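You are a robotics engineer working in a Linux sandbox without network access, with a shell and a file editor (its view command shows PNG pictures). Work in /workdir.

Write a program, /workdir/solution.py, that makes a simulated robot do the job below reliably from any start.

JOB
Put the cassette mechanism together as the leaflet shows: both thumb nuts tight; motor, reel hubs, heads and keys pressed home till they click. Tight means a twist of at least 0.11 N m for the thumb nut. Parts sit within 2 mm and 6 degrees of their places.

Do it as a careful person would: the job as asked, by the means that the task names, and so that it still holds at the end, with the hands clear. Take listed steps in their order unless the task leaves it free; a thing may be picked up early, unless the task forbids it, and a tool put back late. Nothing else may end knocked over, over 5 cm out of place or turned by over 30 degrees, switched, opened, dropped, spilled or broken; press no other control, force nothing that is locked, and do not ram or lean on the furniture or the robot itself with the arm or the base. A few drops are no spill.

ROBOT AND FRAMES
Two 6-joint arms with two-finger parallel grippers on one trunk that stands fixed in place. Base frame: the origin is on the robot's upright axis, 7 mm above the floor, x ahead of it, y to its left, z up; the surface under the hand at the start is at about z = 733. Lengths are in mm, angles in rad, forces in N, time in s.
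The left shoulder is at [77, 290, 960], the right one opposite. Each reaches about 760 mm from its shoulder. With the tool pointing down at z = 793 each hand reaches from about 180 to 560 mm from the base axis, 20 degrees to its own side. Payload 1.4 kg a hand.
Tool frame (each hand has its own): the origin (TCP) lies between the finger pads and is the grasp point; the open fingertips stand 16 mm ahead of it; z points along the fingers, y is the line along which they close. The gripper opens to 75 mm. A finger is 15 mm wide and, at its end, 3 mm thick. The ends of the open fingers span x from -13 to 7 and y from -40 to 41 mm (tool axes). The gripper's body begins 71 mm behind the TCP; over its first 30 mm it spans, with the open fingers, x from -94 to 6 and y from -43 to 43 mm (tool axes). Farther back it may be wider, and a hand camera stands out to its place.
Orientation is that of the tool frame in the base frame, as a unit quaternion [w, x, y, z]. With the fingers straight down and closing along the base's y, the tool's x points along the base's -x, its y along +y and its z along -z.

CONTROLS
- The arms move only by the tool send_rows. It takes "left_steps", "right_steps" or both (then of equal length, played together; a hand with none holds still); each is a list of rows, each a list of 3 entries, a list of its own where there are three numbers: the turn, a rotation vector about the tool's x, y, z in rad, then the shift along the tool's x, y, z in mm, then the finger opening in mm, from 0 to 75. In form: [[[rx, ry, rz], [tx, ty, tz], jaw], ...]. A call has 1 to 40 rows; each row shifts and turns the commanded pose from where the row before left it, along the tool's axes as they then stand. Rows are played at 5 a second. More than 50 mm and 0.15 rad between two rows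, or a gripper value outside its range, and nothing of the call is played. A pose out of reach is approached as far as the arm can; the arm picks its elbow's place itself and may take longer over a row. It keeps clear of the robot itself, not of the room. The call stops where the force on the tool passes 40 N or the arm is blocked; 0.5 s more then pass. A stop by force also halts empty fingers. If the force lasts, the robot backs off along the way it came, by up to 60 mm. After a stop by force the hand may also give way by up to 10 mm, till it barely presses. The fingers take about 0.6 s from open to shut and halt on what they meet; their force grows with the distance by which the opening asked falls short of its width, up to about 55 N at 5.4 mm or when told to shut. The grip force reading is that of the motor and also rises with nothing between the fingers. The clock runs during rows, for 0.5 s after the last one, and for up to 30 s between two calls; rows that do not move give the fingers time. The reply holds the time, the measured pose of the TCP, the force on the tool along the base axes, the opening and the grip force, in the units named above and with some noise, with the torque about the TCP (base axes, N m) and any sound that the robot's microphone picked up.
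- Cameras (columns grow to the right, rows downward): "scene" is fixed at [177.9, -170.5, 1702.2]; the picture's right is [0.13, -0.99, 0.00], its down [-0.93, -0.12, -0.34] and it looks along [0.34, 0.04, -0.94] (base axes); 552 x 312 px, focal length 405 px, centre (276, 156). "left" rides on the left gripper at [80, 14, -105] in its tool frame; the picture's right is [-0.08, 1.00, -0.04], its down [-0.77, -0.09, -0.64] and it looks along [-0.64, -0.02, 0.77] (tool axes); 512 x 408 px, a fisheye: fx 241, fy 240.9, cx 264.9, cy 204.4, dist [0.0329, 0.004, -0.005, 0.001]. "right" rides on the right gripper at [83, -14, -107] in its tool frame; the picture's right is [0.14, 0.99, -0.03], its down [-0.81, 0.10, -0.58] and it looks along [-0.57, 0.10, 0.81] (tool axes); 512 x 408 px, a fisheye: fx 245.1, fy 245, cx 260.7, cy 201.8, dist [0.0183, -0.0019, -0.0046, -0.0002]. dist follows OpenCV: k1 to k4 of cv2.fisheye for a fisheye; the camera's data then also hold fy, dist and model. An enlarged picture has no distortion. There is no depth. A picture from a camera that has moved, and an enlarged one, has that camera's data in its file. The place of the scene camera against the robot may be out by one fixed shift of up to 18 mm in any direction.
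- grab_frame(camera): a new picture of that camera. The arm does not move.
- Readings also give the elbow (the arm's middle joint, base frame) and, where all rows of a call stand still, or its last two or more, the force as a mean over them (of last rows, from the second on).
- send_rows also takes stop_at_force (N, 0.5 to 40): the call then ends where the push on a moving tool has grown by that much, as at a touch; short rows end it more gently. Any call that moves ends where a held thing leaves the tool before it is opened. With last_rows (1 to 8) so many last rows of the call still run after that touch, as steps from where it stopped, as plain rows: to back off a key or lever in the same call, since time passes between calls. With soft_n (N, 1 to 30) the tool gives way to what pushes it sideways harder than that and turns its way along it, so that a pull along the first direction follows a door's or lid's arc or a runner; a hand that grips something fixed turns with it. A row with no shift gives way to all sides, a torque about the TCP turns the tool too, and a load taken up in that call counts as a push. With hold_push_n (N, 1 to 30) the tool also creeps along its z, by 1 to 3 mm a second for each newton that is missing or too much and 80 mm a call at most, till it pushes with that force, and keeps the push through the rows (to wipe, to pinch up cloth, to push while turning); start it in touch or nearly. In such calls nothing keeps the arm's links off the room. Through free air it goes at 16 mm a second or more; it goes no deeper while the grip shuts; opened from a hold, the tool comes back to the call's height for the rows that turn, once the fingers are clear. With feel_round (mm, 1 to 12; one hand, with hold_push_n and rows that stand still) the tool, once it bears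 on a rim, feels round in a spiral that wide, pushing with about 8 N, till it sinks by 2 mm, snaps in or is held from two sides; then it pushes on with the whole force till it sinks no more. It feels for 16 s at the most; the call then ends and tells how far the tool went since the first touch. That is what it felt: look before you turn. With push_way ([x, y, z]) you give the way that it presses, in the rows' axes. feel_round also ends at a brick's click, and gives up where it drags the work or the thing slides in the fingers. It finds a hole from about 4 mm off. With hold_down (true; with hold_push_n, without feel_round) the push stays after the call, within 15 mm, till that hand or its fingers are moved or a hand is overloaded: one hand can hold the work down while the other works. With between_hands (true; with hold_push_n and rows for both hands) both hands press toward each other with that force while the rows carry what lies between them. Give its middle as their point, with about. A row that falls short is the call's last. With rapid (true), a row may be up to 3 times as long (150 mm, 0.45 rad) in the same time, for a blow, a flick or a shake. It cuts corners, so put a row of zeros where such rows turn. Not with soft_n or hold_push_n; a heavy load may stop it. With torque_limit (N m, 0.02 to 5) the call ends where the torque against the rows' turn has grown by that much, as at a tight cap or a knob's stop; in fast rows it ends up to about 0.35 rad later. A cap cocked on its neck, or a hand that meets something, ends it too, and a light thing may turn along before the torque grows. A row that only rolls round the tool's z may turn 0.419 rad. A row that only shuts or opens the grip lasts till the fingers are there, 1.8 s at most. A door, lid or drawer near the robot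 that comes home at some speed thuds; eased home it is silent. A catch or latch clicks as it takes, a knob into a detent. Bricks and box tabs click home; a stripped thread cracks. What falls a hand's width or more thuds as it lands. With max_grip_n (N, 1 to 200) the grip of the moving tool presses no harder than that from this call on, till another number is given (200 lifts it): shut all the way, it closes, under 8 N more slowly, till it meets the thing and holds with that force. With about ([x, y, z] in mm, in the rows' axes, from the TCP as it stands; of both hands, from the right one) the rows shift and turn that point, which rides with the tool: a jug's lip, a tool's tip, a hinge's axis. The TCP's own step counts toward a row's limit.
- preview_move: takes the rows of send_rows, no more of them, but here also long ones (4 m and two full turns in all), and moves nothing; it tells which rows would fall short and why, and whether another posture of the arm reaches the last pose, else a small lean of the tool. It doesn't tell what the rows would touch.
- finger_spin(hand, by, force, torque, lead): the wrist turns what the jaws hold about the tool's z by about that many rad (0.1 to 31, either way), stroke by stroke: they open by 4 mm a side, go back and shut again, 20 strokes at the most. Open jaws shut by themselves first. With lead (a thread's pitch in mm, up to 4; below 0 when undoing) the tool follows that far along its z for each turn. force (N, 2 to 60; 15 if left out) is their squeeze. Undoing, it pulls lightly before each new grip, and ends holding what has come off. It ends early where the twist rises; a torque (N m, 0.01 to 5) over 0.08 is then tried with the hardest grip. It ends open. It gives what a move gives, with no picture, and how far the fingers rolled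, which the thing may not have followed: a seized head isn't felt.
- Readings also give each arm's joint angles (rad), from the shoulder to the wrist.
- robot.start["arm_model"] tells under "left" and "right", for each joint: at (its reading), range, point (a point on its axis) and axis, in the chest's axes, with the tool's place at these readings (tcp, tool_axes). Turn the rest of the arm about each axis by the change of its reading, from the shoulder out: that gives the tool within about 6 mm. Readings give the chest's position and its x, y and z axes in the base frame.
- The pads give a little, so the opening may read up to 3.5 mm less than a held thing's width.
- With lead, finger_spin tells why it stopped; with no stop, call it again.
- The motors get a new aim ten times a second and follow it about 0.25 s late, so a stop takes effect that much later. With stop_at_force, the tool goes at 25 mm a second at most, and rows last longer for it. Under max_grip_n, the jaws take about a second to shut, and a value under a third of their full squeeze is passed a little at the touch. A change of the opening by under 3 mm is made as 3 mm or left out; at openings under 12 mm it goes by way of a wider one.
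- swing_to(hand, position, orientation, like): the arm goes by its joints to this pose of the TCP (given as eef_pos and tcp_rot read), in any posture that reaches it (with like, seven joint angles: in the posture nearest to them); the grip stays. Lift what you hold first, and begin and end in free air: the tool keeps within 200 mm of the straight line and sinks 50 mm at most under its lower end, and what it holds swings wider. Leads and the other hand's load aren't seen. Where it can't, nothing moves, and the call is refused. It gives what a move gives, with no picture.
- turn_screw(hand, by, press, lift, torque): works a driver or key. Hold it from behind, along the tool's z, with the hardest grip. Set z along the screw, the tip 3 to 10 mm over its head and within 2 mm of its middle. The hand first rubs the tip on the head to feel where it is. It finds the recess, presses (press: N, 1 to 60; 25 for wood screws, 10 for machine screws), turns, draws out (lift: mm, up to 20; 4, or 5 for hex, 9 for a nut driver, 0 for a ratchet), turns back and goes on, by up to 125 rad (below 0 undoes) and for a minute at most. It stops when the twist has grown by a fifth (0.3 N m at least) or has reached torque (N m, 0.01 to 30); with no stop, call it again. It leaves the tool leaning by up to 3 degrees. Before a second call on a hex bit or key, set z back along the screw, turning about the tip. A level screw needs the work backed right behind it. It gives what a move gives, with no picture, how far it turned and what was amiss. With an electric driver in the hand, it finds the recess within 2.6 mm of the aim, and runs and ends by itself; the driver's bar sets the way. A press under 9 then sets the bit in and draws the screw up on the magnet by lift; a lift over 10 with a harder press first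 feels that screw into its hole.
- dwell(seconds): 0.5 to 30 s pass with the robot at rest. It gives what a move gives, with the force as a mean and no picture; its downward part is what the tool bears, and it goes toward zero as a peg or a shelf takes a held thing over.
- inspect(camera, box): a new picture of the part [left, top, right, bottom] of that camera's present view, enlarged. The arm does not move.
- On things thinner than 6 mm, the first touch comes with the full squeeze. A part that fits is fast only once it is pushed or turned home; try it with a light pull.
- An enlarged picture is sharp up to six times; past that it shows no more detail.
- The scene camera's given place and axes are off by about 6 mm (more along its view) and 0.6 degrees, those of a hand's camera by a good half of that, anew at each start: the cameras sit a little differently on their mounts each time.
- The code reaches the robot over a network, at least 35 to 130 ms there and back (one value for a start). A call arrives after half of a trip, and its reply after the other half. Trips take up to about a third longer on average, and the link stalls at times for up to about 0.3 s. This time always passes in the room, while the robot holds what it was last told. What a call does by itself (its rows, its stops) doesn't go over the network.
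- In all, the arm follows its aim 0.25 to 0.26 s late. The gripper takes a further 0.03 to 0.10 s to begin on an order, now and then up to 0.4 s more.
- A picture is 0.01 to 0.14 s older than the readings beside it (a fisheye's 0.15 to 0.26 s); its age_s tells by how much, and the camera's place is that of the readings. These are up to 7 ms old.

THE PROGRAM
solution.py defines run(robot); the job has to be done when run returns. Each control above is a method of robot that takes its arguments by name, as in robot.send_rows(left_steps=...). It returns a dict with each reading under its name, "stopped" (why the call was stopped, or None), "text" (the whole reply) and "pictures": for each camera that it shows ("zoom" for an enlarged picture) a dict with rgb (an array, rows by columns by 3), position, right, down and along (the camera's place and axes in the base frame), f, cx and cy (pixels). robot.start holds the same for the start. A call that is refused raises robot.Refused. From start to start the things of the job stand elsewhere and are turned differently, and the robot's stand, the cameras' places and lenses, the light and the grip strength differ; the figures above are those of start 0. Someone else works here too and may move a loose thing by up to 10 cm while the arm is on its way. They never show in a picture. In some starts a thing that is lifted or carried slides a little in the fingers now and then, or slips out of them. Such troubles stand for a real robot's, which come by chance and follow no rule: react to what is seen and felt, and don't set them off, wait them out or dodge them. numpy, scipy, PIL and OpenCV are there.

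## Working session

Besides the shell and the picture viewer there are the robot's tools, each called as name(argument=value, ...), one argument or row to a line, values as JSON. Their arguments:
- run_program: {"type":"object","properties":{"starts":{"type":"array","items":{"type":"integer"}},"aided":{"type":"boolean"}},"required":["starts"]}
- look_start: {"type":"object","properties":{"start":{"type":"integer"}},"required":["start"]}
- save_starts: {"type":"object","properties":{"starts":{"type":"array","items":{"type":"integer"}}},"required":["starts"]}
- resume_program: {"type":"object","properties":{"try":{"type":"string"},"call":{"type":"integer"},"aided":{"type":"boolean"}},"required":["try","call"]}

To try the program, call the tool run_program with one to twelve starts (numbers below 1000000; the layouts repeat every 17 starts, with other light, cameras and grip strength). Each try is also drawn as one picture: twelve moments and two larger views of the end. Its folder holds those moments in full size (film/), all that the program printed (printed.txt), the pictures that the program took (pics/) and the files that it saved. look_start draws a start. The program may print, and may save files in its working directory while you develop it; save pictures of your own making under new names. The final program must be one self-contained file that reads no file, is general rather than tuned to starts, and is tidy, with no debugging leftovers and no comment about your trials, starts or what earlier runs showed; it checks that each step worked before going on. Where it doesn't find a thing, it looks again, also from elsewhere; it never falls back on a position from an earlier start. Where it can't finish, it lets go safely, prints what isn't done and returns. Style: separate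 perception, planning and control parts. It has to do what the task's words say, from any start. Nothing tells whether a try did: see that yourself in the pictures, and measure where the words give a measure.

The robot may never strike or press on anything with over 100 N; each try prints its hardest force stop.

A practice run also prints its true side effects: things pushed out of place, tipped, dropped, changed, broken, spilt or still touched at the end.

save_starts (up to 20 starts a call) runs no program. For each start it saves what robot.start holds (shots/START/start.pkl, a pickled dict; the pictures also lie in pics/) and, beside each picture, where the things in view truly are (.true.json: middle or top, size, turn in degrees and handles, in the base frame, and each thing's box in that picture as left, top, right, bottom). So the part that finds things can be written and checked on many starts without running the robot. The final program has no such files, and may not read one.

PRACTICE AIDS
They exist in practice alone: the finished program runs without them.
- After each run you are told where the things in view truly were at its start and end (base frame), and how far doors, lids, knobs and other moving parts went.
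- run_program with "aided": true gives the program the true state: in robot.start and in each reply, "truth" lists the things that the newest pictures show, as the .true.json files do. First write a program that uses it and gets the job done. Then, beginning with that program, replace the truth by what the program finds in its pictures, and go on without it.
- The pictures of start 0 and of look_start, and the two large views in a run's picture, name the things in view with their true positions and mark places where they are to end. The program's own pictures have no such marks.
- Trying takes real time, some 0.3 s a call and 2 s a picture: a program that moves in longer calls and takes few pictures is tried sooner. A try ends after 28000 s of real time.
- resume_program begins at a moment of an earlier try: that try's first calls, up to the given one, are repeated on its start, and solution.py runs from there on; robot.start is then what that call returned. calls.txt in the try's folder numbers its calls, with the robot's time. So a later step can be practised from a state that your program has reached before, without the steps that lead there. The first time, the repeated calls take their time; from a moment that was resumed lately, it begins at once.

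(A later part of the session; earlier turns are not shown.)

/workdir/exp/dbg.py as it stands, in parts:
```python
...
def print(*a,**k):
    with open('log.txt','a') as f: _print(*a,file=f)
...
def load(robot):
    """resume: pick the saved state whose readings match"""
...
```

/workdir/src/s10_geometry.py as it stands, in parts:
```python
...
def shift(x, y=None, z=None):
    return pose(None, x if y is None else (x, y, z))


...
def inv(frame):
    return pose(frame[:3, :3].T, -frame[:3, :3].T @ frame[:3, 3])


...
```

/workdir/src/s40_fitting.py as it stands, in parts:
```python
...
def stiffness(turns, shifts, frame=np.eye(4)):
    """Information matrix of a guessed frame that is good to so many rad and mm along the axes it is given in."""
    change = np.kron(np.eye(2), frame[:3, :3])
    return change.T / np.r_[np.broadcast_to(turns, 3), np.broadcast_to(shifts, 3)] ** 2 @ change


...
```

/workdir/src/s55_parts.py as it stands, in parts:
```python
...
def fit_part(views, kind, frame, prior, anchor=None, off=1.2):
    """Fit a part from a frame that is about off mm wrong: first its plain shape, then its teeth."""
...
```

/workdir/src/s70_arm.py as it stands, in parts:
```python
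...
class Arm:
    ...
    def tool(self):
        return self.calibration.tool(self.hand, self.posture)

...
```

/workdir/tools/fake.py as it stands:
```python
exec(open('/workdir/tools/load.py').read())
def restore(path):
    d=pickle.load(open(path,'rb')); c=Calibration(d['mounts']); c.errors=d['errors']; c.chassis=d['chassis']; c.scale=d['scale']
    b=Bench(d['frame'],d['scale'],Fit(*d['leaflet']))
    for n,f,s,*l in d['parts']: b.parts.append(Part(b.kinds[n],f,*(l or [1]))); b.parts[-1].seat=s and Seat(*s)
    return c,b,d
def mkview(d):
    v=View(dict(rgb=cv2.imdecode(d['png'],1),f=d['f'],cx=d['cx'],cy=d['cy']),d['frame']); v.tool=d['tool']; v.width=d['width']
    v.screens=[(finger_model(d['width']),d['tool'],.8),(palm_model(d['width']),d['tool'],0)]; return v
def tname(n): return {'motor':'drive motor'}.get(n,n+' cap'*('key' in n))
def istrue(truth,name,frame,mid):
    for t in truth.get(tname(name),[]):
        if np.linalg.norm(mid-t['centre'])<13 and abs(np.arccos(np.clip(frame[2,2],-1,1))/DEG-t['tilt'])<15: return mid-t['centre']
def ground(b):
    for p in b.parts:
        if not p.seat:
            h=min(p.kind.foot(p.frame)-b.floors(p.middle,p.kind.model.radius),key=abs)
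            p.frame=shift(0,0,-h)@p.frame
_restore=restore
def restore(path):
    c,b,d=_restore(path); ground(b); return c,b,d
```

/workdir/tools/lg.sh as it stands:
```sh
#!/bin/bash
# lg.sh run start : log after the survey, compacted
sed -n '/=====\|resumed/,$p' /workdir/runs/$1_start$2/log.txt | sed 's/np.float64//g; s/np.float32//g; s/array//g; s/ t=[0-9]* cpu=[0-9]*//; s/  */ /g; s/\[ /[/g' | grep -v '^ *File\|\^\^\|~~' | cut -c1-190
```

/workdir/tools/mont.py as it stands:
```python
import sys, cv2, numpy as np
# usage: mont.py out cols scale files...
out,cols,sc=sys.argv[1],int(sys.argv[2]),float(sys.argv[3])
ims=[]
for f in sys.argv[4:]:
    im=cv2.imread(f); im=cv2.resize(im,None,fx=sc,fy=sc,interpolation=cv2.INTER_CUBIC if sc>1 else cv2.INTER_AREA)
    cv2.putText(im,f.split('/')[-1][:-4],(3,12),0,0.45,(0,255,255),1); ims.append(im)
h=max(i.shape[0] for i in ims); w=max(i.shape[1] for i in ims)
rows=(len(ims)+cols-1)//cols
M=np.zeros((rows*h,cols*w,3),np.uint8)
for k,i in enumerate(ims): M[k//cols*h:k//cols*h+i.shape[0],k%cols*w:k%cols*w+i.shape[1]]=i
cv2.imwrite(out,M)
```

run_program(
  starts=[51,54,60,53,57,58],
  aided=true,
)

```text
start 51: the program ran to its end; ended at 2403 s after 1074 calls; force stops 0; side effects: none; picture: runs/033_start51/film.png
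truly, at the start (base frame, mm): flywheel middle [533.0, 22.0, 748.0], turned -99.0 degrees; idler gear middle [393.0, -320.0, 748.0], turned -163.0 degrees; cam gear middle [615.0, 214.0, 748.0], turned -29.0 degrees; reel gear middle [399.0, 223.0, 748.0], turned -168.0 degrees; reel gear middle [608.0, 130.0, 748.0], turned -8.0 degrees; deck plate middle [415.0, 109.0, 755.0], turned 91.0 degrees; pinch roller middle [493.0, -437.0, 747.0], turned -122.0 degrees; drive motor middle [344.0, 61.0, 750.0], turned -54.0 degrees; thumb nut middle [428.0, -25.0, 747.0], turned 99.0 degrees; reel hub middle [659.0, -117.0, 739.0], turned -130.0 degrees; thumb nut middle [398.0, -389.0, 747.0], turned 2.0 degrees; reel hub middle [473.0, -471.0, 740.0], turned -107.0 degrees; play head middle [624.0, -77.0, 747.0], turned -178.0 degrees; erase head middle [588.0, -223.0, 746.0], turned -142.0 degrees; record key cap middle [387.0, -249.0, 748.0], turned 7.0 degrees; wind key cap middle [502.0, -300.0, 748.0], turned -79.0 degrees
truly, at the end (base frame, mm): flywheel middle [527.0, -165.0, 755.0], turned -98.0 degrees; idler gear middle [546.0, -135.0, 755.0], turned -159.0 degrees; cam gear middle [529.0, -51.0, 755.0], turned -41.0 degrees; reel gear middle [555.0, -109.0, 755.0], turned 168.0 degrees; reel gear middle [554.0, -70.0, 755.0], turned -6.0 degrees; deck plate middle [550.0, -87.0, 767.0], turned -89.0 degrees; pinch roller middle [493.0, -437.0, 747.0], turned -122.0 degrees; drive motor middle [575.0, -175.0, 762.0], turned -125.0 degrees; thumb nut middle [561.0, -37.0, 769.0], turned 45.0 degrees; reel hub middle [454.0, -256.0, 747.0], turned 174.0 degrees; thumb nut middle [570.0, -136.0, 769.0], turned -35.0 degrees; reel hub middle [554.0,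 -70.0, 771.0], turned -87.0 degrees; play head middle [624.0, -77.0, 747.0], turned -178.0 degrees; erase head middle [588.0, -223.0, 746.0], turned -142.0 degrees; record key cap middle [387.0, -249.0, 748.0], turned 7.0 degrees; wind key cap middle [503.0, -300.0, 748.0], turned -79.0 degrees
thumb nut: the fingers didn't get round the thumb nut; trying again
Stopped: the reel hub couldn't be fitted. Not done: reel hub, erase head, play head, pinch roller, stop key, play key, wind key, record key.
#1074 t=2403 cpu=484 END

start 54: the program ran to its end; ended at 1286 s after 576 calls; force stops 0; side effects: none; picture: runs/033_start54/film.png
truly, at the start (base frame, mm): flywheel middle [426.0, 77.0, 745.0], turned -76.0 degrees; idler gear middle [326.0, 203.0, 741.0], turned 140.0 degrees; cam gear middle [438.0, 200.0, 737.0], turned -157.0 degrees; reel gear middle [408.0, 22.0, 745.0], turned -90.0 degrees; reel gear middle [528.0, 110.0, 745.0], turned -93.0 degrees; deck plate middle [311.0, 86.0, 753.0], turned 73.0 degrees; pinch roller middle [178.0, -142.0, 737.0], turned -94.0 degrees; drive motor middle [267.0, -122.0, 753.0], turned -158.0 degrees; thumb nut middle [356.0, -36.0, 745.0], turned -104.0 degrees; reel hub middle [234.0, -499.0, 738.0], turned 31.0 degrees; thumb nut middle [281.0, -513.0, 736.0], turned 161.0 degrees; play head middle [214.0, -190.0, 745.0], turned 167.0 degrees; erase head middle [197.0, -488.0, 735.0], turned -35.0 degrees; record key cap middle [207.0, -408.0, 746.0], turned 115.0 degrees; wind key cap middle [401.0, -306.0, 746.0], turned -49.0 degrees; play key cap middle [403.0, -374.0, 746.0], turned -145.0 degrees
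truly, at the end (base frame, mm): flywheel middle [426.0, 77.0, 745.0], turned -76.0 degrees; idler gear middle [343.0, -425.0, 745.0], turned -21.0 degrees; cam gear middle [438.0, 200.0, 737.0], turned -157.0 degrees; reel gear middle [388.0, -165.0, 753.0], turned -124.0 degrees; reel gear middle [397.0, -127.0, 753.0], turned 32.0 degrees; deck plate middle [311.0, 86.0, 753.0], turned 73.0 degrees; pinch roller middle [178.0, -142.0, 737.0], turned -94.0 degrees; drive motor middle [267.0, -122.0, 753.0], turned -158.0 degrees; thumb nut middle [356.0, -36.0, 745.0], turned -104.0 degrees; reel hub middle [234.0, -499.0, 738.0], turned 31.0 degrees; thumb nut middle [281.0, -513.0, 736.0], turned 161.0 degrees; play head middle [214.0, -190.0, 745.0], turned 167.0 degrees; erase head middle [197.0, -488.0, 735.0], turned -35.0 degrees; record key cap middle [207.0, -408.0, 746.0], turned 115.0 degrees; wind key cap middle [401.0, -306.0, 746.0], turned -49.0 degrees; play key cap middle [403.0, -374.0, 746.0], turned -145.0 degrees
idler gear: the idler gear isn't in its seat; trying again
idler gear: the fingers didn't get round the idler gear; trying again
Stopped: the idler gear couldn't be fitted. Not done: idler gear, cam gear, motor, flywheel, deck plate, thumb nut, thumb nut, reel hub, reel hub, era
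#576 t=1286 cpu=360 END

start 60: the program ran to its end; ended at 1688 s after 910 calls; force stops 0; side effects: none; picture: runs/033_start60/film.png
truly, at the start (base frame, mm): flywheel middle [365.0, 261.0, 748.0], turned 91.0 degrees; idler gear middle [308.0, -5.0, 748.0], turned -72.0 degrees; cam gear middle [461.0, 278.0, 748.0], turned 144.0 degrees; reel gear middle [174.0, 424.0, 740.0], turned -119.0 degrees; reel gear middle [322.0, 338.0, 748.0], turned -39.0 degrees; deck plate middle [260.0, 298.0, 756.0], turned -83.0 degrees; pinch roller middle [569.0, -256.0, 739.0], turned -100.0 degrees; drive motor middle [184.0, 320.0, 747.0], turned -66.0 degrees; thumb nut middle [305.0, 28.0, 748.0], turned -112.0 degrees; reel hub middle [297.0, -192.0, 749.0], turned 139.0 degrees; thumb nut middle [424.0, 266.0, 748.0], turned -4.0 degrees; reel hub middle [326.0, -228.0, 749.0], turned -107.0 degrees; play head middle [288.0, -84.0, 748.0], turned -65.0 degrees; erase head middle [348.0, -282.0, 738.0], turned 146.0 degrees; record key cap middle [235.0, -67.0, 745.0], turned 19.0 degrees; play key cap middle [276.0, 173.0, 749.0], turned 87.0 degrees
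truly, at the end (base frame, mm): flywheel middle [399.0, 35.0, 756.0], turned 131.0 degrees; idler gear middle [415.0, 67.0, 756.0], turned -12.0 degrees; cam gear middle [389.0, 150.0, 756.0], turned 148.0 degrees; reel gear middle [417.0, 133.0, 756.0], turned -141.0 degrees; deck plate middle [414.0, 116.0, 768.0], turned -84.0 degrees; pinch roller middle [374.0, 80.0, 762.0], turned -167.0 degrees; drive motor middle [448.0, 29.0, 763.0], turned -179.0 degrees; thumb nut middle [420.0, 166.0, 770.0], turned 32.0 degrees; reel hub middle [421.0, 93.0, 772.0], turned -42.0 degrees; thumb nut middle [439.0, 68.0, 770.0], turned 113.0 degrees; reel hub middle [417.0, 133.0, 772.0], turned -145.0 degrees; play head middle [370.0, 107.0, 760.0], turned -84.0 degrees; erase head middle [367.0, 135.0, 761.0], turned -87.0 degrees; record key cap middle [334.0, 147.0, 759.0], turned 96.0 degrees; play key cap middle [337.0, 121.0, 759.0], turned -84.0 degrees; wind key cap middle [340.0, 94.0, 759.0], turned -83.0 degrees
reel gear: the left arm was stopped: out of reach; trying again
reel gear: the left arm was stopped: out of reach; trying again
motor: the left arm was stopped: out of reach; trying again
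motor: the left arm was stopped: out of reach; trying again
motor: the left arm was stopped: out of reach; trying again
#910 t=1688 cpu=202 END

start 53: the program ran to its end; ended at 2108 s after 1002 calls; force stops 0; side effects: none; picture: runs/033_start53/film.png
truly, at the start (base frame, mm): flywheel middle [333.0, -33.0, 753.0], turned 58.0 degrees; idler gear middle [478.0, 299.0, 753.0], turned -18.0 degrees; cam gear middle [426.0, 377.0, 753.0], turned -168.0 degrees; reel gear middle [308.0, 342.0, 753.0], turned 23.0 degrees; reel gear middle [465.0, 176.0, 753.0], turned -111.0 degrees; deck plate middle [319.0, 239.0, 761.0], turned 100.0 degrees; pinch roller middle [273.0, 7.0, 743.0], turned -54.0 degrees; drive motor middle [304.0, 75.0, 760.0], turned 91.0 degrees; thumb nut middle [614.0, -307.0, 744.0], turned -7.0 degrees; reel hub middle [350.0, -276.0, 754.0], turned 4.0 degrees; thumb nut middle [295.0, -146.0, 744.0], turned -103.0 degrees; reel hub middle [601.0, -247.0, 754.0], turned -19.0 degrees; play head middle [331.0, -337.0, 744.0], turned -87.0 degrees; erase head middle [419.0, -149.0, 751.0], turned 80.0 degrees; record key cap middle [591.0, -58.0, 749.0], turned -21.0 degrees; wind key cap middle [307.0, -217.0, 748.0], turned -76.0 degrees
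truly, at the end (base frame, mm): flywheel middle [455.0, -14.0, 760.0], turned 51.0 degrees; idler gear middle [470.0, 18.0, 760.0], turned -2.0 degrees; cam gear middle [443.0, 100.0, 760.0], turned -97.0 degrees; reel gear middle [476.0, 45.0, 760.0], turned 57.0 degrees; reel gear middle [470.0, 84.0, 760.0], turned 180.0 degrees; deck plate middle [468.0, 67.0, 772.0], turned -82.0 degrees; pinch roller middle [428.0, 30.0, 767.0], turned -49.0 degrees; drive motor middle [503.0, -19.0, 769.0], turned 71.0 degrees; thumb nut middle [494.0, 20.0, 775.0], turned 71.0 degrees; reel hub middle [475.0, 44.0, 776.0], turned 100.0 degrees; thumb nut middle [473.0, 117.0, 775.0], turned 46.0 degrees; reel hub middle [470.0, 84.0, 776.0], turned -115.0 degrees; play head middle [425.0, 57.0, 765.0], turned -81.0 degrees; erase head middle [421.0, 85.0, 765.0], turned -85.0 degrees; record key cap middle [387.0, 96.0, 763.0], turned 97.0 degrees; wind key cap middle [391.0, 70.0, 763.0], turned -83.0 degrees
play head: the fingers didn't get round the play head; trying again
pinch roller: the left arm was stopped: out of reach; trying again
#1002 t=2108 cpu=363 END

start 57: the program ran to its end; ended at 1937 s after 976 calls; force stops 0; side effects: none; picture: runs/033_start57/film.png
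truly, at the start (base frame, mm): flywheel middle [410.0, 357.0, 759.0], turned -14.0 degrees; idler gear middle [586.0, 84.0, 762.0], turned -175.0 degrees; cam gear middle [348.0, 45.0, 762.0], turned 35.0 degrees; reel gear middle [437.0, 179.0, 762.0], turned -33.0 degrees; reel gear middle [487.0, 352.0, 762.0], turned -121.0 degrees; deck plate middle [339.0, 205.0, 770.0], turned 173.0 degrees; pinch roller middle [407.0, -102.0, 761.0], turned 10.0 degrees; drive motor middle [550.0, 362.0, 765.0], turned -21.0 degrees; thumb nut middle [503.0, -139.0, 762.0], turned 157.0 degrees; reel hub middle [586.0, -230.0, 763.0], turned -14.0 degrees; thumb nut middle [335.0, 304.0, 762.0], turned 158.0 degrees; reel hub middle [366.0, -164.0, 763.0], turned -62.0 degrees; record key cap middle [596.0, -282.0, 763.0], turned 153.0 degrees; wind key cap middle [402.0, -295.0, 763.0], turned 137.0 degrees; play key cap middle [555.0, -176.0, 763.0], turned -179.0 degrees; stop key cap middle [662.0, -264.0, 763.0], turned -176.0 degrees
truly, at the end (base frame, mm): flywheel middle [505.0, -55.0, 770.0], turned -119.0 degrees; idler gear middle [518.0, -21.0, 770.0], turned 169.0 degrees; cam gear middle [483.0, 60.0, 770.0], turned 113.0 degrees; reel gear middle [522.0, 7.0, 770.0], turned -77.0 degrees; reel gear middle [513.0, 47.0, 770.0], turned -143.0 degrees; deck plate middle [512.0, 29.0, 782.0], turned -77.0 degrees; pinch roller middle [474.0, -13.0, 777.0], turned -8.0 degrees; drive motor middle [555.0, -56.0, 778.0], turned -51.0 degrees; thumb nut middle [512.0, 81.0, 785.0], turned 100.0 degrees; reel hub middle [512.0, 47.0, 786.0], turned 13.0 degrees; thumb nut middle [543.0, -17.0, 785.0], turned 63.0 degrees; reel hub middle [521.0, 7.0, 786.0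], turned -108.0 degrees; play head middle [468.0, 16.0, 775.0], turned -77.0 degrees; erase head middle [462.0, 44.0, 775.0], turned -79.0 degrees; record key cap middle [426.0, 51.0, 773.0], turned -77.0 degrees; wind key cap middle [432.0, 25.0, 773.0], turned -77.0 degrees
play head: the fingers didn't get round the play head; trying again
#976 t=1937 cpu=263 END

start 58: the program ran to its end; ended at 1965 s after 996 calls; force stops 0; side effects: none; picture: runs/033_start58/film.png
truly, at the start (base frame, mm): flywheel middle [533.0, 248.0, 745.0], turned 111.0 degrees; idler gear middle [375.0, -352.0, 746.0], turned -46.0 degrees; cam gear middle [537.0, 76.0, 746.0], turned -21.0 degrees; reel gear middle [253.0, 47.0, 743.0], turned 98.0 degrees; reel gear middle [235.0, 183.0, 738.0], turned 58.0 degrees; deck plate middle [313.0, 177.0, 754.0], turned 100.0 degrees; pinch roller middle [260.0, -123.0, 737.0], turned 159.0 degrees; drive motor middle [249.0, -20.0, 745.0], turned 154.0 degrees; thumb nut middle [270.0, -278.0, 738.0], turned 2.0 degrees; reel hub middle [368.0, 92.0, 747.0], turned -65.0 degrees; thumb nut middle [302.0, -170.0, 746.0], turned -48.0 degrees; reel hub middle [303.0, -136.0, 747.0], turned 80.0 degrees; play head middle [550.0, -373.0, 746.0], turned 119.0 degrees; erase head middle [418.0, -301.0, 745.0], turned -107.0 degrees; record key cap middle [313.0, -3.0, 747.0], turned 17.0 degrees; wind key cap middle [303.0, -400.0, 744.0], turned 33.0 degrees
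truly, at the end (base frame, mm): flywheel middle [437.0, -101.0, 754.0], turned 72.0 degrees; idler gear middle [454.0, -70.0, 754.0], turned 75.0 degrees; cam gear middle [432.0, 13.0, 754.0], turned -17.0 degrees; reel gear middle [461.0, -44.0, 754.0], turned 18.0 degrees; reel gear middle [458.0, -4.0, 754.0], turned -154.0 degrees; deck plate middle [455.0, -22.0, 766.0], turned -86.0 degrees; pinch roller middle [413.0, -56.0, 760.0], turned -46.0 degrees; drive motor middle [485.0, -109.0, 761.0], turned -7.0 degrees; thumb nut middle [463.0, 29.0, 768.0], turned 3.0 degrees; reel hub middle [461.0, -44.0, 770.0], turned 95.0 degrees; thumb nut middle [478.0, -70.0, 768.0], turned 107.0 degrees; reel hub middle [458.0, -4.0, 770.0], turned 167.0 degrees; play head middle [411.0, -28.0, 759.0], turned -87.0 degrees; erase head middle [409.0, 0.0, 758.0], turned -88.0 degrees; record key cap middle [376.0, 13.0, 757.0], turned 94.0 degrees; wind key cap middle [378.0, -14.0, 757.0], turned -86.0 degrees
#996 t=1965 cpu=238 END
```

```bash
cd /workdir; tools/lg.sh 033 51 | sed -n '/===== 10/,$p' | head -90
```

```text
#636 ===== 10 reel hub
#638 spot [392. -79. 746.] reel hub 0.74 up [-0.94 -0.17 -0.28] (([-0.12, -0.13, -0.82]), 106)
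#638 PLAN reel hub [390.77 -73.51 748.16] ('right', (14.0), (24.0), 'cost', (4.6), 'tilt', 17, (([456., -260., 765.]), 16))
#641 lying 0.81 [0.1 0.5 -0.6] [0. -0. -0.]
#642 desc [-1.1 -0.3 -0.1] Fz 0.5
#643 lying 0.72 [0.1 -0. 0.4] [-0. -0. 0.]
#644 desc [0.2 0.6 0.4] Fz 1.2
#645 lying 0.71 [0. 0.2 -0.1] [-0. -0. -0.]
#646 fingers 0 -> 13.0 [0. -0.1 -0.6]
#646 nearness 0 grip 55.1
#651 sink [-0.1 0.3 -7.1] F [0.4 0. 3.3]
#653 fingers 19.5 -> 19.0 [-1.1 -0.1 -1.4]
#656 spot [456. -258. 746.] reel hub 0.81 up [-0.95 -0.09 -0.29] (([-1.04, -0.56, -0.88]), 106)
#656 PLAN reel hub [453.79 -250.85 748.12] ('right', (14.0), (24.0), 'cost', (4.7), 'tilt', 17, (([450., -260., 764.]), 18))
#659 lying 0.78 [-1.6 0.4 -0. ] [0. 0. -0.]
#660 desc [-0.2 0.5 -0.1] Fz 0.9
#661 lying 0.75 [-0.5 -0.5 0.3] [0. 0. 0.]
#662 fingers 0 -> 13.1 [0.4 -0.2 -0.7]
#662 nearness 0 grip 54.9
#667 sink [-0.2 0.4 -8. ] F [-2.1 -0.1 3.2]
#669 fingers 19.6 -> 19.1 [-0.3 2.1 1. ]
#672 spot [455. -256. 746.] reel hub 0.81 up [-0.96 -0.07 -0.28] (([-0.9 , -0.15, -0.87]), 106)
#672 PLAN reel hub [453.89 -248.48 748.12] ('right', (14.0), (24.0), 'cost', (4.6), 'tilt', 17, (([452., -260., 765.]), 18))
#675 lying 0.77 [-1.8 0.3 0.3] [0. -0. -0.]
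#676 desc [0.1 -0.3 0.2] Fz 0.9
#677 lying 0.73 [-0.4 -0.5 -0.3] [0. -0. 0.]
#678 fingers 0 -> 13.1 [0.3 0.2 -0.2]
#678 nearness 0 grip 55.1
#680 held 0.82 [-0.4 -0.2 0.5] [-0. -0. -0.]
#683 sink [-0.4 -0.1 -7.1] F [-1.7 -0.1 3.1]
#685 fingers 19.6 -> 19.1 [0.1 1.1 0.3]
#688 spot [456. -256. 746.] reel hub 0.83 up [-0.96 -0.07 -0.29] (([-1.45, -0.26, -0.89]), 106)
#688 PLAN reel hub [453.71 -249.56 748.12] ('right', (14.0), (24.0), 'cost', (4.7), 'tilt', 17, (([452., -260., 765.]), 18))
#691 lying 0.79 [-1.8 0.5 -0.2] [0. 0. -0.]
#692 desc [1.3 1. 0.3] Fz 0.4
#693 lying 0.74 [-0.2 0.4 0.6] [-0. -0. 0.]
#694 desc [-0.8 0.6 0.2] Fz 0.7
#695 lying 0.76 [-0.2 -0.3 -0. ] [0. -0. -0.]
#696 desc [0.2 -0.2 0.7] Fz 1.0
#697 lying 0.76 [0.2 -0.2 -0.3] [-0. -0. -0.]
#698 fingers 0 -> 13.1 [0. 0.6 0.1]
#698 nearness 0 grip 54.7
#703 sink [1. -0.4 -6.3] F [0.7 -0.4 3.4]
#705 fingers 19.6 -> 19.1 [-0.4 0.2 -0.2]
#708 spot [456. -257. 746.] reel hub 0.84 up [-0.96 -0.06 -0.29] (([-1.47, -1.05, -0.87]), 106)
#708 PLAN reel hub [454.69 -250.35 748.13] ('right', (14.0), (24.0), 'cost', (4.7), 'tilt', 17, (([452., -260., 765.]), 18))
#711 lying 0.79 [-1.4 1. 0.1] [0. -0. -0.]
#712 desc [-1.5 0.8 -0.2] Fz 1.5
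#713 desc [-1.3 1.3 0.5] Fz 1.4
#714 lying 0.73 [0.2 -0.1 1.2] [0. -0. 0.]
#715 desc [0.9 -0.2 0.8] Fz 2.6
#716 lying 0.73 [-0.5 -0.3 -0.9] [-0. 0. 0.]
#717 fingers 0 -> 13.1 [-0. -0.3 -0.4]
#717 nearness 0 grip 54.8
#722 sink [0.4 -0.3 -6.4] F [-0.7 0.5 3.8]
#724 fingers 19.6 -> 19.1 [0.1 1.2 0.5]
#727 spot [456. -257. 746.] reel hub 0.82 up [-0.96 -0.08 -0.28] (([-1.2 , -0.76, -0.87]), 106)
#727 PLAN reel hub [453.87 -250.05 748.12] ('right', (14.0), (24.0), 'cost', (4.7), 'tilt', 17, (([450., -260., 764.]), 18))
#730 lying 0.78 [-1.6 0.9 0.1] [0. -0. -0.]
#731 desc [-0.9 -0.8 0.8] Fz 0.9
#732 lying 0.77 [-0.4 -0.7 0.2] [0. -0. 0.]
#733 desc [-1.1 -0.5 -0. ] Fz 2.0
#734 lying 0.74 [-0. 0.1 0.3] [0. 0. -0.]
#735 desc [-0.3 0. 2.1] Fz 1.6
#736 desc [0.2 -0.1 0.3] Fz 0.1
#737 lying 0.73 [0.2 0.4 -0.1] [-0. 0. 0.]
#738 fingers 0 -> 13.0 [0.1 0.2 -0.2]
#738 nearness 0 grip 55.4
#740 held 0.79 [-0.5 -0.2 0.2] [-0. -0. -0.]
#743 sink [-1.1 -0.1 -6.3] F [-0.9 -0.6 3.3]
#745 fingers 19.5 -> 19.0 [0. 0.7 0.7]
#748 spot [455. -257. 746.] reel hub 0.83 up [-0.96 -0.08 -0.28] (([-1.77, -0.65, -0.87]), 106)
#748 PLAN reel hub [453.42 -250.94 748.12] ('right', (14.0), (24.0), 'cost', (4.7), 'tilt', 17, (([450., -260., 764.]), 18))
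#751 lying 0.76 [-1.8 0. -0.6] [0. -0. -0.]
#752 desc [0.1 0.5 0.5] Fz 1.6
#753 lying 0.75 [-0.5 0.3 1.1] [0. -0. 0.]
#754 desc [1.3 0.4 1.3] Fz 0.7
#755 lying 0.75 [0.4 -0.1 -0.5] [-0. -0. 0.]
#756 desc [0.9 -1.7 1.1] Fz 0.4
#757 lying 0.75 [-0.3 0.5 0.1] [0. 0. -0.]
#758 desc [0.1 -0.2 1.4] Fz 0.2
#759 lying 0.75 [0.2 0.2 0.5] [-0. -0. -0.]
#760 desc [0.2 -1.2 0.6] Fz 0.2
#761 lying 0.74 [-0.1 -0.6 -0.3] [0. 0. 0.]
#762 fingers 0 -> 13.1 [0.4 0.8 -0.1]
#762 nearness 0 grip 55.3
#764 held 0.77 [-0.3 -0.1 0.4] [-0. -0. -0.]
#767 sink [0.4 -0.1 -7.4] F [-2.1 -0.7 3.9]
#769 fingers 19.5 -> 19.0 [-0.4 0.6 0.1]
#772 spot [456. -257. 746.] reel hub 0.82 up [-0.96 -0.07 -0.28] (([-1.2 , -0.18, -0.88]), 106)
```

```bash
cd /workdir && tools/lg.sh 033 54 | sed -n '/===== 2/,$p' | head -110
```

```text
#158 ===== 2 idler gear
#158 PLAN idler gear [326.52 199.38 736.61] ('left', (10.2), (20.2), 'cost', (2.7), 'tilt', 13, None)
#162 lying 0.85 [-0.1 -0.9 -0.5] [0. 1. 0.]
#163 desc [-0.6 -0.6 -0.4] Fz 0.0
#164 lying 0.84 [-0.2 0.1 0.1] [0. 0. 0.]
#165 fingers 0 -> 8.9 [-0.8 0.7 -0.6]
#165 nearness 0 grip 58.1
#167 held 0.9 [0.5 -0.2 -0.2] [1. -0. 0.]
#171 seat 0.82 ch [-0.3 1.2 -0.7] OFF [-1. -0.59 20.94] [0.6 -0.2 -0. ]
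#172 desc [-0.8 0.4 -0.7] Fz -0.8
#173 desc [0.2 -1.1 3.9] Fz 0.8
#174 desc [-0.3 -0.1 -1.1] Fz 0.4
#175 sink [-0.2 -0.1 -4.8] F [-1.2 2.4 0.3]
#177 seat 0.83 ch [0.1 0.4 0.2] OFF [0.14 -0.35 7.76] [-0. -0.1 -0. ]
#180 fingers 15.4 -> 15.1 [-0.2 0.3 0. ]
#182 lying 0.25 [-7.2 4.5 -5.3] [2. -1. 1.]
#182 CHECK proud None fast False truth [[371.0, -185.0, 781.0]]
#186 lying 0.43 [20.2 -0.2 -2.7] [0. -0. -0.]
#189 lying 0.25 [-11.8 15.4 0. ] [1. 0. -0.]
#191 lying 0.17 [10.1 2.9 -2.1] [2. -1. -1.]
#193 lying 0.12 [0.3 -1.5 -0.8] [3. -1. 1.]
idler gear: the idler gear isn't in its seat; trying again
#195 spot [373. -188. 753.]
#197 spot [373. -188. 753.] reel gear 0.6 up [0. -0. 1.] (([0.22, 1.04, 0.04]), 0)
#199 spot [373. -188. 753.] idler gear 0.51 up [-0.01 -0. -1. ] (([1.62, -0.06, 0.33]), 180)
#201 tile 16
#202 spot [361. -166. 743.] idler gear 0.58 up [-0. -0. -1.] (([0.76, 0.05, 0.05]), 180)
#204 spot [358. -170. 753.] reel gear 0.65 up [0.01 -0. 1. ] (([2. , -0.27, 0.18]), 0)
#206 tile 17
#207 spot [361. -166. 743.] idler gear 0.6 up [0. -0. -1.] (([1.11, 0.36, 0.05]), 180)
#209 spot [358. -170. 753.] idler gear 0.6 up [-0.01 0. -1. ] (([1.81, -0.26, 0.19]), 180)
#211 spot [358. -170. 753.] idler gear 0.61 up [-0. -0. -1.] (([-0.5 , 0.09, 0.14]), 180)
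#211 PLAN idler gear [356.49 -169.91 759.21] None
#211 FETCH ('right', (17.7), (0.5), ([-17., -1., 1.]))
#214 lying 0.84 [-0.2 0.9 -1.7] [-0. -0. 0.]
#215 desc [-0.3 0.5 -0.8] Fz 0.6
#216 lying 0.81 [-0.2 0. 0. ] [0. 0. 0.]
#217 fingers 0 -> 16.4 [-0.1 -0.2 0. ]
#217 nearness 0 grip 57.8
#222 sink [-0. 1.3 -5.9] F [-0.9 -0.5 7.7]
#224 fingers 22.9 -> 22.4 [0.2 0. -0.4]
#227 spot [343. -427. 746.] idler gear 0.63 up [-0.01 -0. -1. ] (([0.44, -0.91, 1.3 ]), 180)
#227 PLAN idler gear [341.41 -427.89 752.37] None
#227 FETCH ('right', (17.6), (0.4), ([-71., 0., -1.]))
#230 lying 0.85 [0.1 1.5 -1.9] [-0. 0. -0.]
#231 desc [0.1 0.4 -0.4] Fz 0.7
#232 lying 0.87 [0.4 0.2 0.2] [0. -0. -0.]
#233 fingers 0 -> 16.8 [-0.2 0.3 -0.5]
#233 nearness 0 grip 58.2
#238 sink [0.7 -0.3 -3.5] F [-0.3 0.9 5.3]
#240 fingers 23.3 -> 23.8 [-0.1 -0.2 -0. ]
#243 spot [344. -423. 746.] idler gear 0.71 up [0. -0. -1.] (([1.02, -0.52, 1.28]), 180)
#243 PLAN idler gear [345.02 -422.51 752.35] None
#243 FETCH ('right', (17.7), (0.4), ([-66., 0., 1.]))
#246 lying 0.83 [0.3 -0.3 -1.4] [-0. -0. -0.]
#247 desc [0.2 0.3 0.6] Fz 0.2
#248 lying 0.85 [-0.2 -0.1 -0.3] [0. 0. 0.]
#249 fingers 0 -> 16.8 [-0.6 -0. -0.3]
#249 nearness 0 grip 57.8
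#254 sink [0.9 -0.7 -4.4] F [-0.4 -0.1 6.1]
#256 fingers 23.3 -> 22.8 [-0.9 -1.5 -0. ]
#259 spot [345. -425. 746.] idler gear 0.64 up [-0.01 -0. -1. ] (([0.76, -1.42, 1.32]), 180)
#259 PLAN idler gear [343.72 -426.4 752.39] None
#259 FETCH ('right', (17.7), (0.4), ([-66., 0., 1.]))
#262 lying 0.84 [0.8 1.4 -2. ] [0. 0. 0.]
#263 desc [0.6 -0.2 -0.8] Fz -0.1
#264 lying 0.85 [0.2 0.3 0.4] [0. 0. 0.]
#265 fingers 0 -> 16.9 [-0.4 0.2 -1. ]
#265 nearness 0 grip 58.2
#270 sink [-0.2 -0.6 -4.9] F [-1. 1. 4.6]
#272 fingers 23.4 -> 22.9 [0.3 0.5 -0.1]
#275 spot [345. -424. 746.] idler gear 0.64 up [-0.01 -0. -1. ] (([0.63, -1. , 1.28]), 180)
#275 PLAN idler gear [343.6 -424.98 752.35] None
#275 FETCH ('right', (17.6), (0.4), ([-65., 0., 0.]))
#278 lying 0.85 [0.2 1.5 -1.9] [0. 0. -0.]
#279 desc [1.4 -0.5 -0.6] Fz 0.3
#280 lying 0.85 [0.4 0.3 0.5] [-0. 0. -0.]
#281 desc [0.1 -0.3 -0.6] Fz 1.0
#282 lying 0.85 [-0. -0.2 -0.2] [0. -0. 0.]
#283 fingers 0 -> 16.9 [-0.2 0.4 -0.3]
#283 nearness 0 grip 57.6
#288 sink [0.7 -0.8 -5.9] F [0. -0.8 5.2]
#290 fingers 23.4 -> 22.9 [0.2 0.5 -0.1]
#293 spot [346. -424. 746.] idler gear 0.64 up [-0.01 -0. -1. ] (([0.25, -1.09, 1.29]), 180)
#293 PLAN idler gear [345.21 -425.06 752.36] None
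#293 FETCH ('right', (17.7), (0.4), ([-69., 0., -0.]))
#296 lying 0.83 [0.6 1.2 -2. ] [0. 0. 0.]
#297 desc [0.4 0.6 -0.2] Fz 1.0
#298 lying 0.85 [0.2 0.2 0. ] [-0. 0. -0.]
#299 fingers 0 -> 16.9 [0.1 0.3 -1. ]
#299 nearness 0 grip 57.8
#301 held 0.85 [0.1 -0.2 0.4] [-0. 0. -0.]
#304 sink [0.3 -0. -4.1] F [-0.5 0.2 4.8]
#306 fingers 23.4 -> 23.9 [-0.3 -0.7 0. ]
#309 spot [344. -423. 746.] idler gear 0.69 up [-0. -0. -1.] (([2.17, -0.5 , 1.28]), 180)
#309 PLAN idler gear [345.16 -422.49 752.35] None
#309 FETCH ('right', (17.7), (0.4), ([-59., -0., 1.]))
#312 lying 0.85 [0. -0.7 -1.9] [-0. -0. -0.]
#313 desc [0.7 -0.6 -0.1] Fz 0.6
#314 lying 0.86 [0.1 0.2 0.3] [-0. 0. -0.]
#315 desc [0.1 0. -0.6] Fz 0.1
#316 lying 0.85 [0.4 0.1 -0. ] [-0. 0. -0.]
#317 fingers 0 -> 15.8 [0.1 -0.3 -0.3]
#317 nearness 0 grip 58.3
#322 sink [-0.2 -0.3 -5.4] F [0.6 0.8 6.4]
#324 fingers 22.3 -> 22.8 [0.1 0. 0. ]
#327 spot [344. -424. 746.] idler gear 0.64 up [-0.01 -0. -1. ] (([0.66, -1.42, 1.27]), 180)
#327 PLAN idler gear [343.62 -424.4 752.33] None
#327 FETCH ('right', (17.7), (0.4), ([-74., 0., -0.]))
#330 lying 0.86 [0.5 1.3 -2.1] [0. 0. -0.]
```

```bash
cd /workdir && ls runs/033_start54/ov | sed -n '/016[0-9]/,/0199/p' | tr '\n' ' '; sed -n '176,184p' runs/033_start54/calls.txt | cut -c1-250; python3 tools/mont.py /tmp/m.png 3 1 runs/033_start54/ov/0176* runs/033_start54/ov/0177* runs/033_start54/ov/0182* runs/033_start54/ov/0186* runs/033_start54/ov/0189* runs/033_start54/ov/0199*
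```

```text
0162_lying.jpg 0164_lying.jpg 0167_held.jpg 0170_held.jpg 0171_seat.jpg 0176_held.jpg 0177_seat.jpg 0182_lying.jpg 0186_lying.jpg 0189_lying.jpg 0191_lying.jpg 0193_lying.jpg 0195_spot.jpg 0197_spot.jpg 0199_spot.jpg 176 333.4 s inspect
177 333.6 s inspect
178 335.5 s send_rows
179 336.7 s send_rows
180 337.7 s send_rows
181 339.7 s send_rows
182 339.8 s inspect
183 342.5 s send_rows
184 342.6 s inspect
```

View /tmp/m.png

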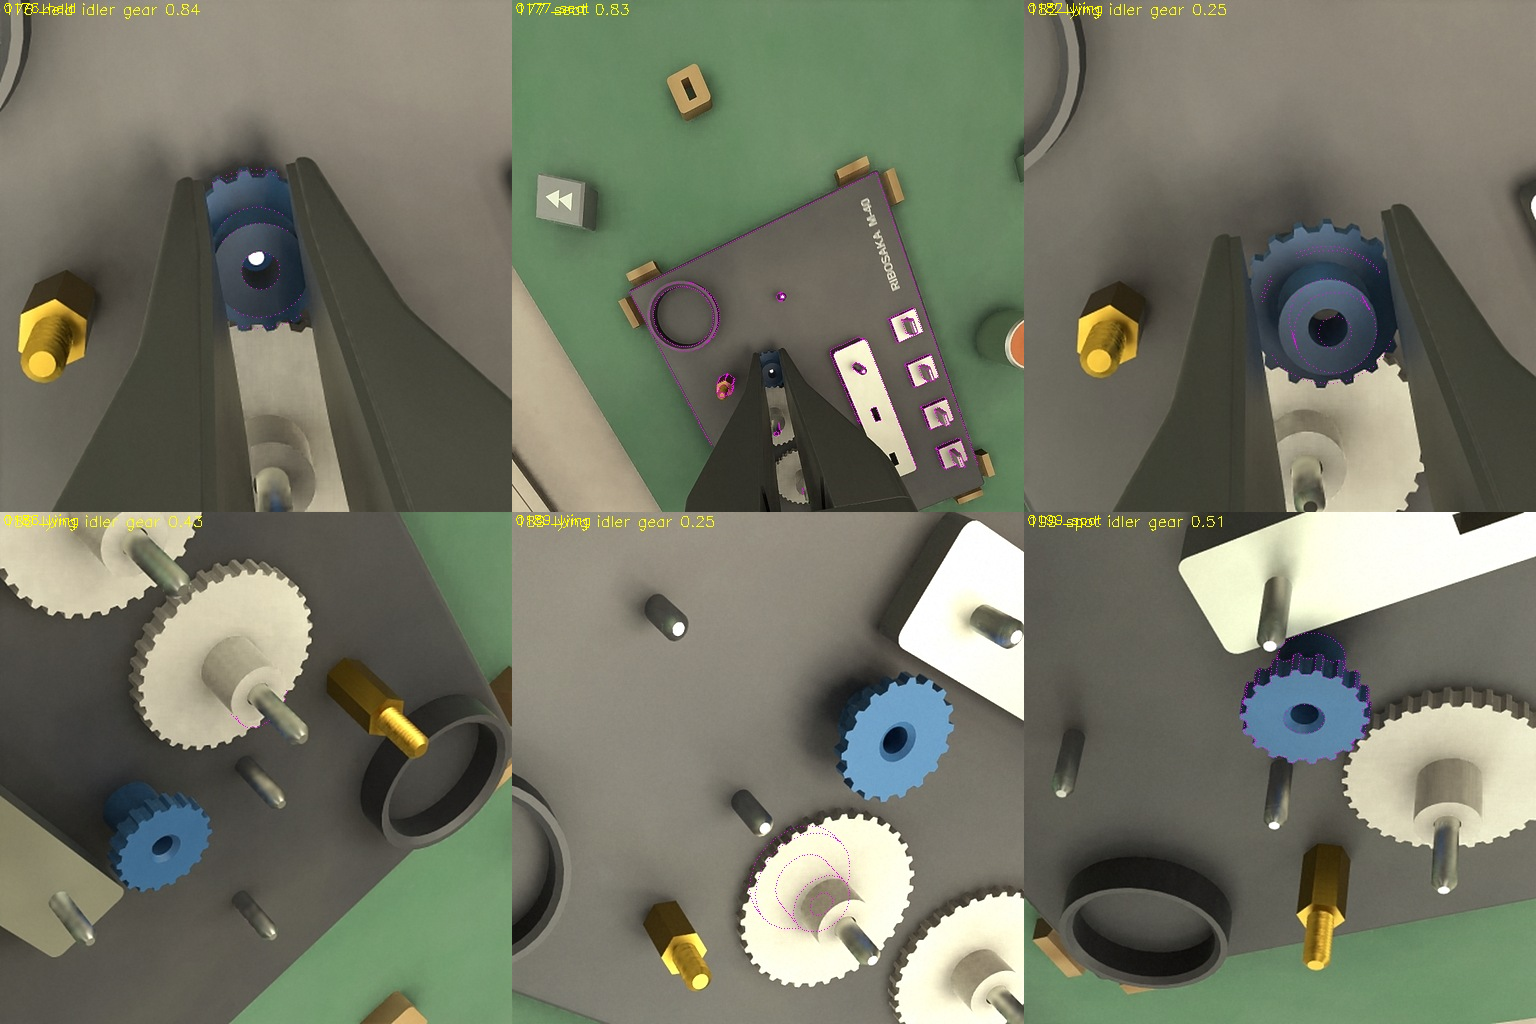

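```bash
cd /workdir && cat > /tmp/w4.py <<'E'
exec(open('/workdir/tools/fake.py').read())
run='runs/033_start54'
c,b,d=_restore(run+'/st/0158_plan.pkl'); k=b.kinds['idler gear']
A=pickle.load(open(run+'/dump/0176_refind_held.pkl','rb')); B=pickle.load(open(run+'/dump/0182_refind_lying.pkl','rb'))
va,vb=mkview(A['view']),mkview(B['view']); g=inv(va.tool)@A['got']; print(g, va.width,vb.width)
r=max((fit_part([vb],k,vb.tool@shift(x,0,z)@g,stiffness(.2,5),off=3) for x in (-3,0,3) for z in (-6,-3,0,3)),key=lambda r:r.support); print(r.support,inv(vb.tool)@r.frame)
E
python3 /tmp/w4.py; grep -h "fingers [0-9.]* ->" runs/033_*/log.txt | grep -v "fingers 0 " | awk '{d=$7-$5; if (d>0.8||d<-0.8) print}' | head
```

```text
[[-0.    0.92  0.39 -7.45]
 [ 1.    0.    0.   -0.03]
 [-0.    0.39 -0.92 20.49]
 [ 0.    0.    0.    1.  ]] 8.9 15.1
0.9112079723337809 [[ 0.29  0.88  0.37 -5.96]
 [ 0.95 -0.31  0.   -0.03]
 [ 0.12  0.35 -0.93 17.89]
 [ 0.    0.    0.    1.  ]]
#325 t=601 cpu=139    fingers 9.9 -> 8.9 [1.2 0.  1.6]
#783 t=1601 cpu=193    fingers 16.4 -> 17.7 [-1.1 -0.7 -0.8]
```

```bash
cd /workdir && for s in 60 53; do tools/lg.sh 033 $s | grep -B4 "out of reach; trying" | cut -c1-190; grep -h "REPLY.*out of reach" runs/033_start$s/log.txt | cut -c1-420; done
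```

```text
reel gear: fitted
#138 ===== 1 reel gear
#138 PLAN reel gear [172.86 425.79 733.57] ('left', (10.4), (20.4), 'cost', (3.4), 'tilt', -22, None)
 #139 REPLY None ["left hand out of reach, approached as far as the arm can: row 24 (row 24: the arm would meet the robot's body; short by 10.0 mm and 0.14 rad)"]
reel gear: the left arm was stopped: out of reach; trying again
#142 spot [173. 426. 740.] reel gear 0.7 up [0. 0.01 1. ] (([-1.68, 2.07, -0.15]), 0)
#142 PLAN reel gear [172.32 426.12 733.66] ('left', (10.4), (20.4), 'cost', (5.4), 'tilt', -22, None)
 #143 REPLY None ["left hand out of reach, approached as far as the arm can: row 5 (row 5: the arm would meet the robot's body; short by 13.0 mm and 0.105 rad)"]
reel gear: the left arm was stopped: out of reach; trying again
--
#232 ===== 4 motor
#234 spot [182. 320. 747.] motor 0.9 up [-0. 0. 1.] (([-1.62, -0.38, -0.04]), 0)
#234 PLAN motor [182.34 319.67 733.54] ('left', (28.3), (38.3), 'cost', (2.6), 'tilt', -30, None)
 #235 REPLY None ["left hand out of reach, approached as far as the arm can: row 5 (row 5: the arm would meet the robot's body; short by 12.0 mm and 0.052 rad)"]
motor: the left arm was stopped: out of reach; trying again
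#238 spot [182. 320. 747.] motor 0.93 up [-0. 0. 1.] (([-1.26, -0.67, -0.05]), 0)
#238 PLAN motor [182.69 319.37 733.53] ('left', (28.3), (38.3), 'cost', (2.7), 'tilt', -30, None)
 #239 REPLY None ["left hand out of reach, approached as far as the arm can: row 6 (row 6: the arm would meet the robot's body; short by 4.0 mm and 0.017 rad)"]
motor: the left arm was stopped: out of reach; trying again
#242 spot [183. 319. 747.] motor 0.92 up [-0. 0.01 1. ] (([-1.52, -0.86, -0.03]), 0)
#242 PLAN motor [182.46 319.22 733.56] ('left', (28.3), (38.3), 'cost', (4.6), 'tilt', -30, None)
 #243 REPLY None ["left hand out of reach, approached as far as the arm can: row 5 (row 5: the arm would meet the robot's body; short by 17.0 mm and 0.07 rad)"]
motor: the left arm was stopped: out of reach; trying again
   #139 REPLY None ["left hand out of reach, approached as far as the arm can: row 24 (row 24: the arm would meet the robot's body; short by 10.0 mm and 0.14 rad)"]
   #143 REPLY None ["left hand out of reach, approached as far as the arm can: row 5 (row 5: the arm would meet the robot's body; short by 13.0 mm and 0.105 rad)"]
   #235 REPLY None ["left hand out of reach, approached as far as the arm can: row 5 (row 5: the arm would meet the robot's body; short by 12.0 mm and 0.052 rad)"]
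   #239 REPLY None ["left hand out of reach, approached as far as the arm can: row 6 (row 6: the arm would meet the robot's body; short by 4.0 mm and 0.017 rad)"]
   #243 REPLY None ["left hand out of reach, approached as far as the arm can: row 5 (row 5: the arm would meet the robot's body; short by 17.0 mm and 0.07 rad)"]
#789 lying 0.87 [1.2 -2. 1.2] [1. 1. -0.]
#790 desc [-0. 0.1 11. ] Fz 0.4
#791 desc [0.6 -0.6 5.9] Fz 0.5
 #792 REPLY None ["left hand out of reach, approached as far as the arm can: row 1 (row 1: the arm would meet the robot's body; short by 4.0 mm and 0.0 rad)"]
pinch roller: the left arm was stopped: out of reach; trying again
   #792 REPLY None ["left hand out of reach, approached as far as the arm can: row 1 (row 1: the arm would meet the robot's body; short by 4.0 mm and 0.0 rad)"]
```

```bash
cd /workdir && for s in 51 53 57; do echo == $s; tools/lg.sh 033 $s | grep -B15 -A6 "didn't get round" | cut -c1-170; done
```

```text
== 51
#332 lying 0.8 [-0.5 -1.5 0.8] [0. -0. -0.]
#333 seat 0.85 ch [0.4 -1.5 -0.2] OFF [-0.79 -0.02 2.3 ] [-0.1 -0.1 0.2]
#333 CHECK proud 2.68 fast False truth [[560.0, -37.0, 773.0], [398.0, -389.0, 747.0]]
#336 lying 0.72 [-3.3 0.5 -1.9] [-0. 0. 0.]
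#337 desc [0.6 1.9 2.1] Fz -0.1
#338 desc [0. -1.5 1.9] Fz 2.1
#339 desc [-1. 0.9 -1.9] Fz -0.8
#340 desc [1.4 1. 2.1] Fz 1.0
#341 desc [0.7 1. 2. ] Fz 1.2
#342 lying 0.72 [-0.1 0.1 0.6] [-0. 0. 0.]
#343 desc [0.2 0.5 0.8] Fz 0.1
#344 lying 0.63 [1.2 0.7 -2.2] [-0. 0. 0.]
#345 desc [1. 1.5 3.8] Fz 0.0
#346 desc [0.1 0.2 -1.2] Fz 0.7
#347 lying 0.72 [-1.8 -0.7 2.5] [0. -1. -0.]
thumb nut: the fingers didn't get round the thumb nut; trying again
#352 lying 0.86 [0.2 -2.4 -1.8] [-0. -0. 0.]
#352 FARCHECK 3.23436399293314
#356 lying 0.76 [-0.2 -2.3 1.4] [-0. -0. 0.]
#357 desc [1.7 0.5 -0.3] Fz 2.2
#358 desc [-0.9 0.4 -0.7] Fz 0.4
#359 lying 0.66 [1.5 -1. -3.7] [0. 0. -0.]
== 53
#716 CHECK proud 0.79 fast True truth [[421.0, 85.0, 765.0]]
erase head: fitted
#716 ===== 12 play head
#716 PLAN play head [332.32 -337.28 742.28] ('right', (17.0), (27.0), 'cost', (3.0), 'tilt', -23, (([511., -222., 762.]), 45))
#719 lying 0.95 [2.6 0.7 -4.8] [-0. 0. 0.]
#719 PLAN play head [333.01 -336.69 747.74] ('right', (17.0), (27.0), 'cost', (2.9), 'tilt', -38, (([418., -145., 763.]), 45))
#722 lying 0.91 [0.2 0.2 -0.9] [-0. 0. 0.]
#723 desc [-0.2 -0.6 4.4] Fz 2.9
#724 desc [0.1 -0.1 4.4] Fz 4.4
#725 desc [0.4 0.4 4.5] Fz 5.2
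#726 desc [0.5 0.4 4.5] Fz 4.7
#727 desc [0.2 -0.4 4.4] Fz 7.7
#728 desc [-0.6 0.1 4.3] Fz 8.9
#729 desc [1. -0.1 4.1] Fz 10.0
#730 desc [0.1 -0.7 4. ] Fz 10.3
play head: the fingers didn't get round the play head; trying again
#733 spot [330. -337. 749.] play head 0.83 up [0. 1. -0.] (([1.74, -2.27, -1.51]), 90)
#733 PLAN play head [335.57 -339.13 742.48] ('right', (17.0), (27.0), 'cost', (2.2), 'tilt', -15, (([328., 3., 762.]), 53))
#736 lying 0.89 [2.8 -2. -4.4] [0. 0. 0.]
#736 PLAN play head [333.41 -337.52 747.39] ('right', (17.0), (27.0), 'cost', (2.2), 'tilt', -15, (([329., 4., 762.]), 53))
#739 lying 0.94 [0.2 -0.3 0.5] [-0. 0. -0.]
#740 desc [0.3 -0.6 1.6] Fz 3.6
== 57
#748 ===== 12 play head
#751 spot [653. -334. 756.] play head 0.65 up [0. 0.01 -1. ] (([1.26, -4.26, 0.39]), 180)
#751 PLAN play head [651.27 -336.22 759.3 ] ('right', (14.5), (24.5), 'cost', (3.3), 'tilt', 45, (([488., -287., 774.]), 38))
#754 lying 0.8 [-1.6 3.3 -1.4] [-0. -0. -0.]
#755 desc [0.6 -0.9 0.5] Fz 0.9
#756 lying 0.85 [-0.4 0.2 0.7] [-0. 0. -0.]
#757 desc [1.7 -0. 2.5] Fz 1.8
#758 desc [2.5 0.1 1.4] Fz 0.8
#759 desc [0.7 -0.2 1.7] Fz 1.0
#760 lying 0.82 [-0.2 0.5 0.7] [1. -0. 1.]
#761 desc [-1.2 1.2 7.6] Fz 4.6
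#762 desc [3.9 -1.8 -0.5] Fz 1.4
#763 desc [2.4 -1.6 -1.1] Fz 3.8
#764 lying 0.85 [0.4 1. 0.2] [1. 0. 1.]
#765 desc [-3.5 2.1 7.2] Fz 5.1
play head: the fingers didn't get round the play head; trying again
#768 spot [649. -332. 758.] play head 0.7 up [0.01 0. -1. ] (([2.15, -3.69, 0.38]), 180)
#768 PLAN play head [649.16 -332.65 759.29] ('right', (14.5), (19.0), 'cost', (6.4), 'tilt', 37, (([488., -286., 775.]), 38))
#771 lying 0.88 [-0.7 2.4 -2.2] [-1. -0. -0.]
#772 desc [2.4 -1. 0.5] Fz 0.5
#773 desc [2.2 -0.1 1.9] Fz 1.9
#774 desc [1.9 -0.4 1.4] Fz 1.5
```

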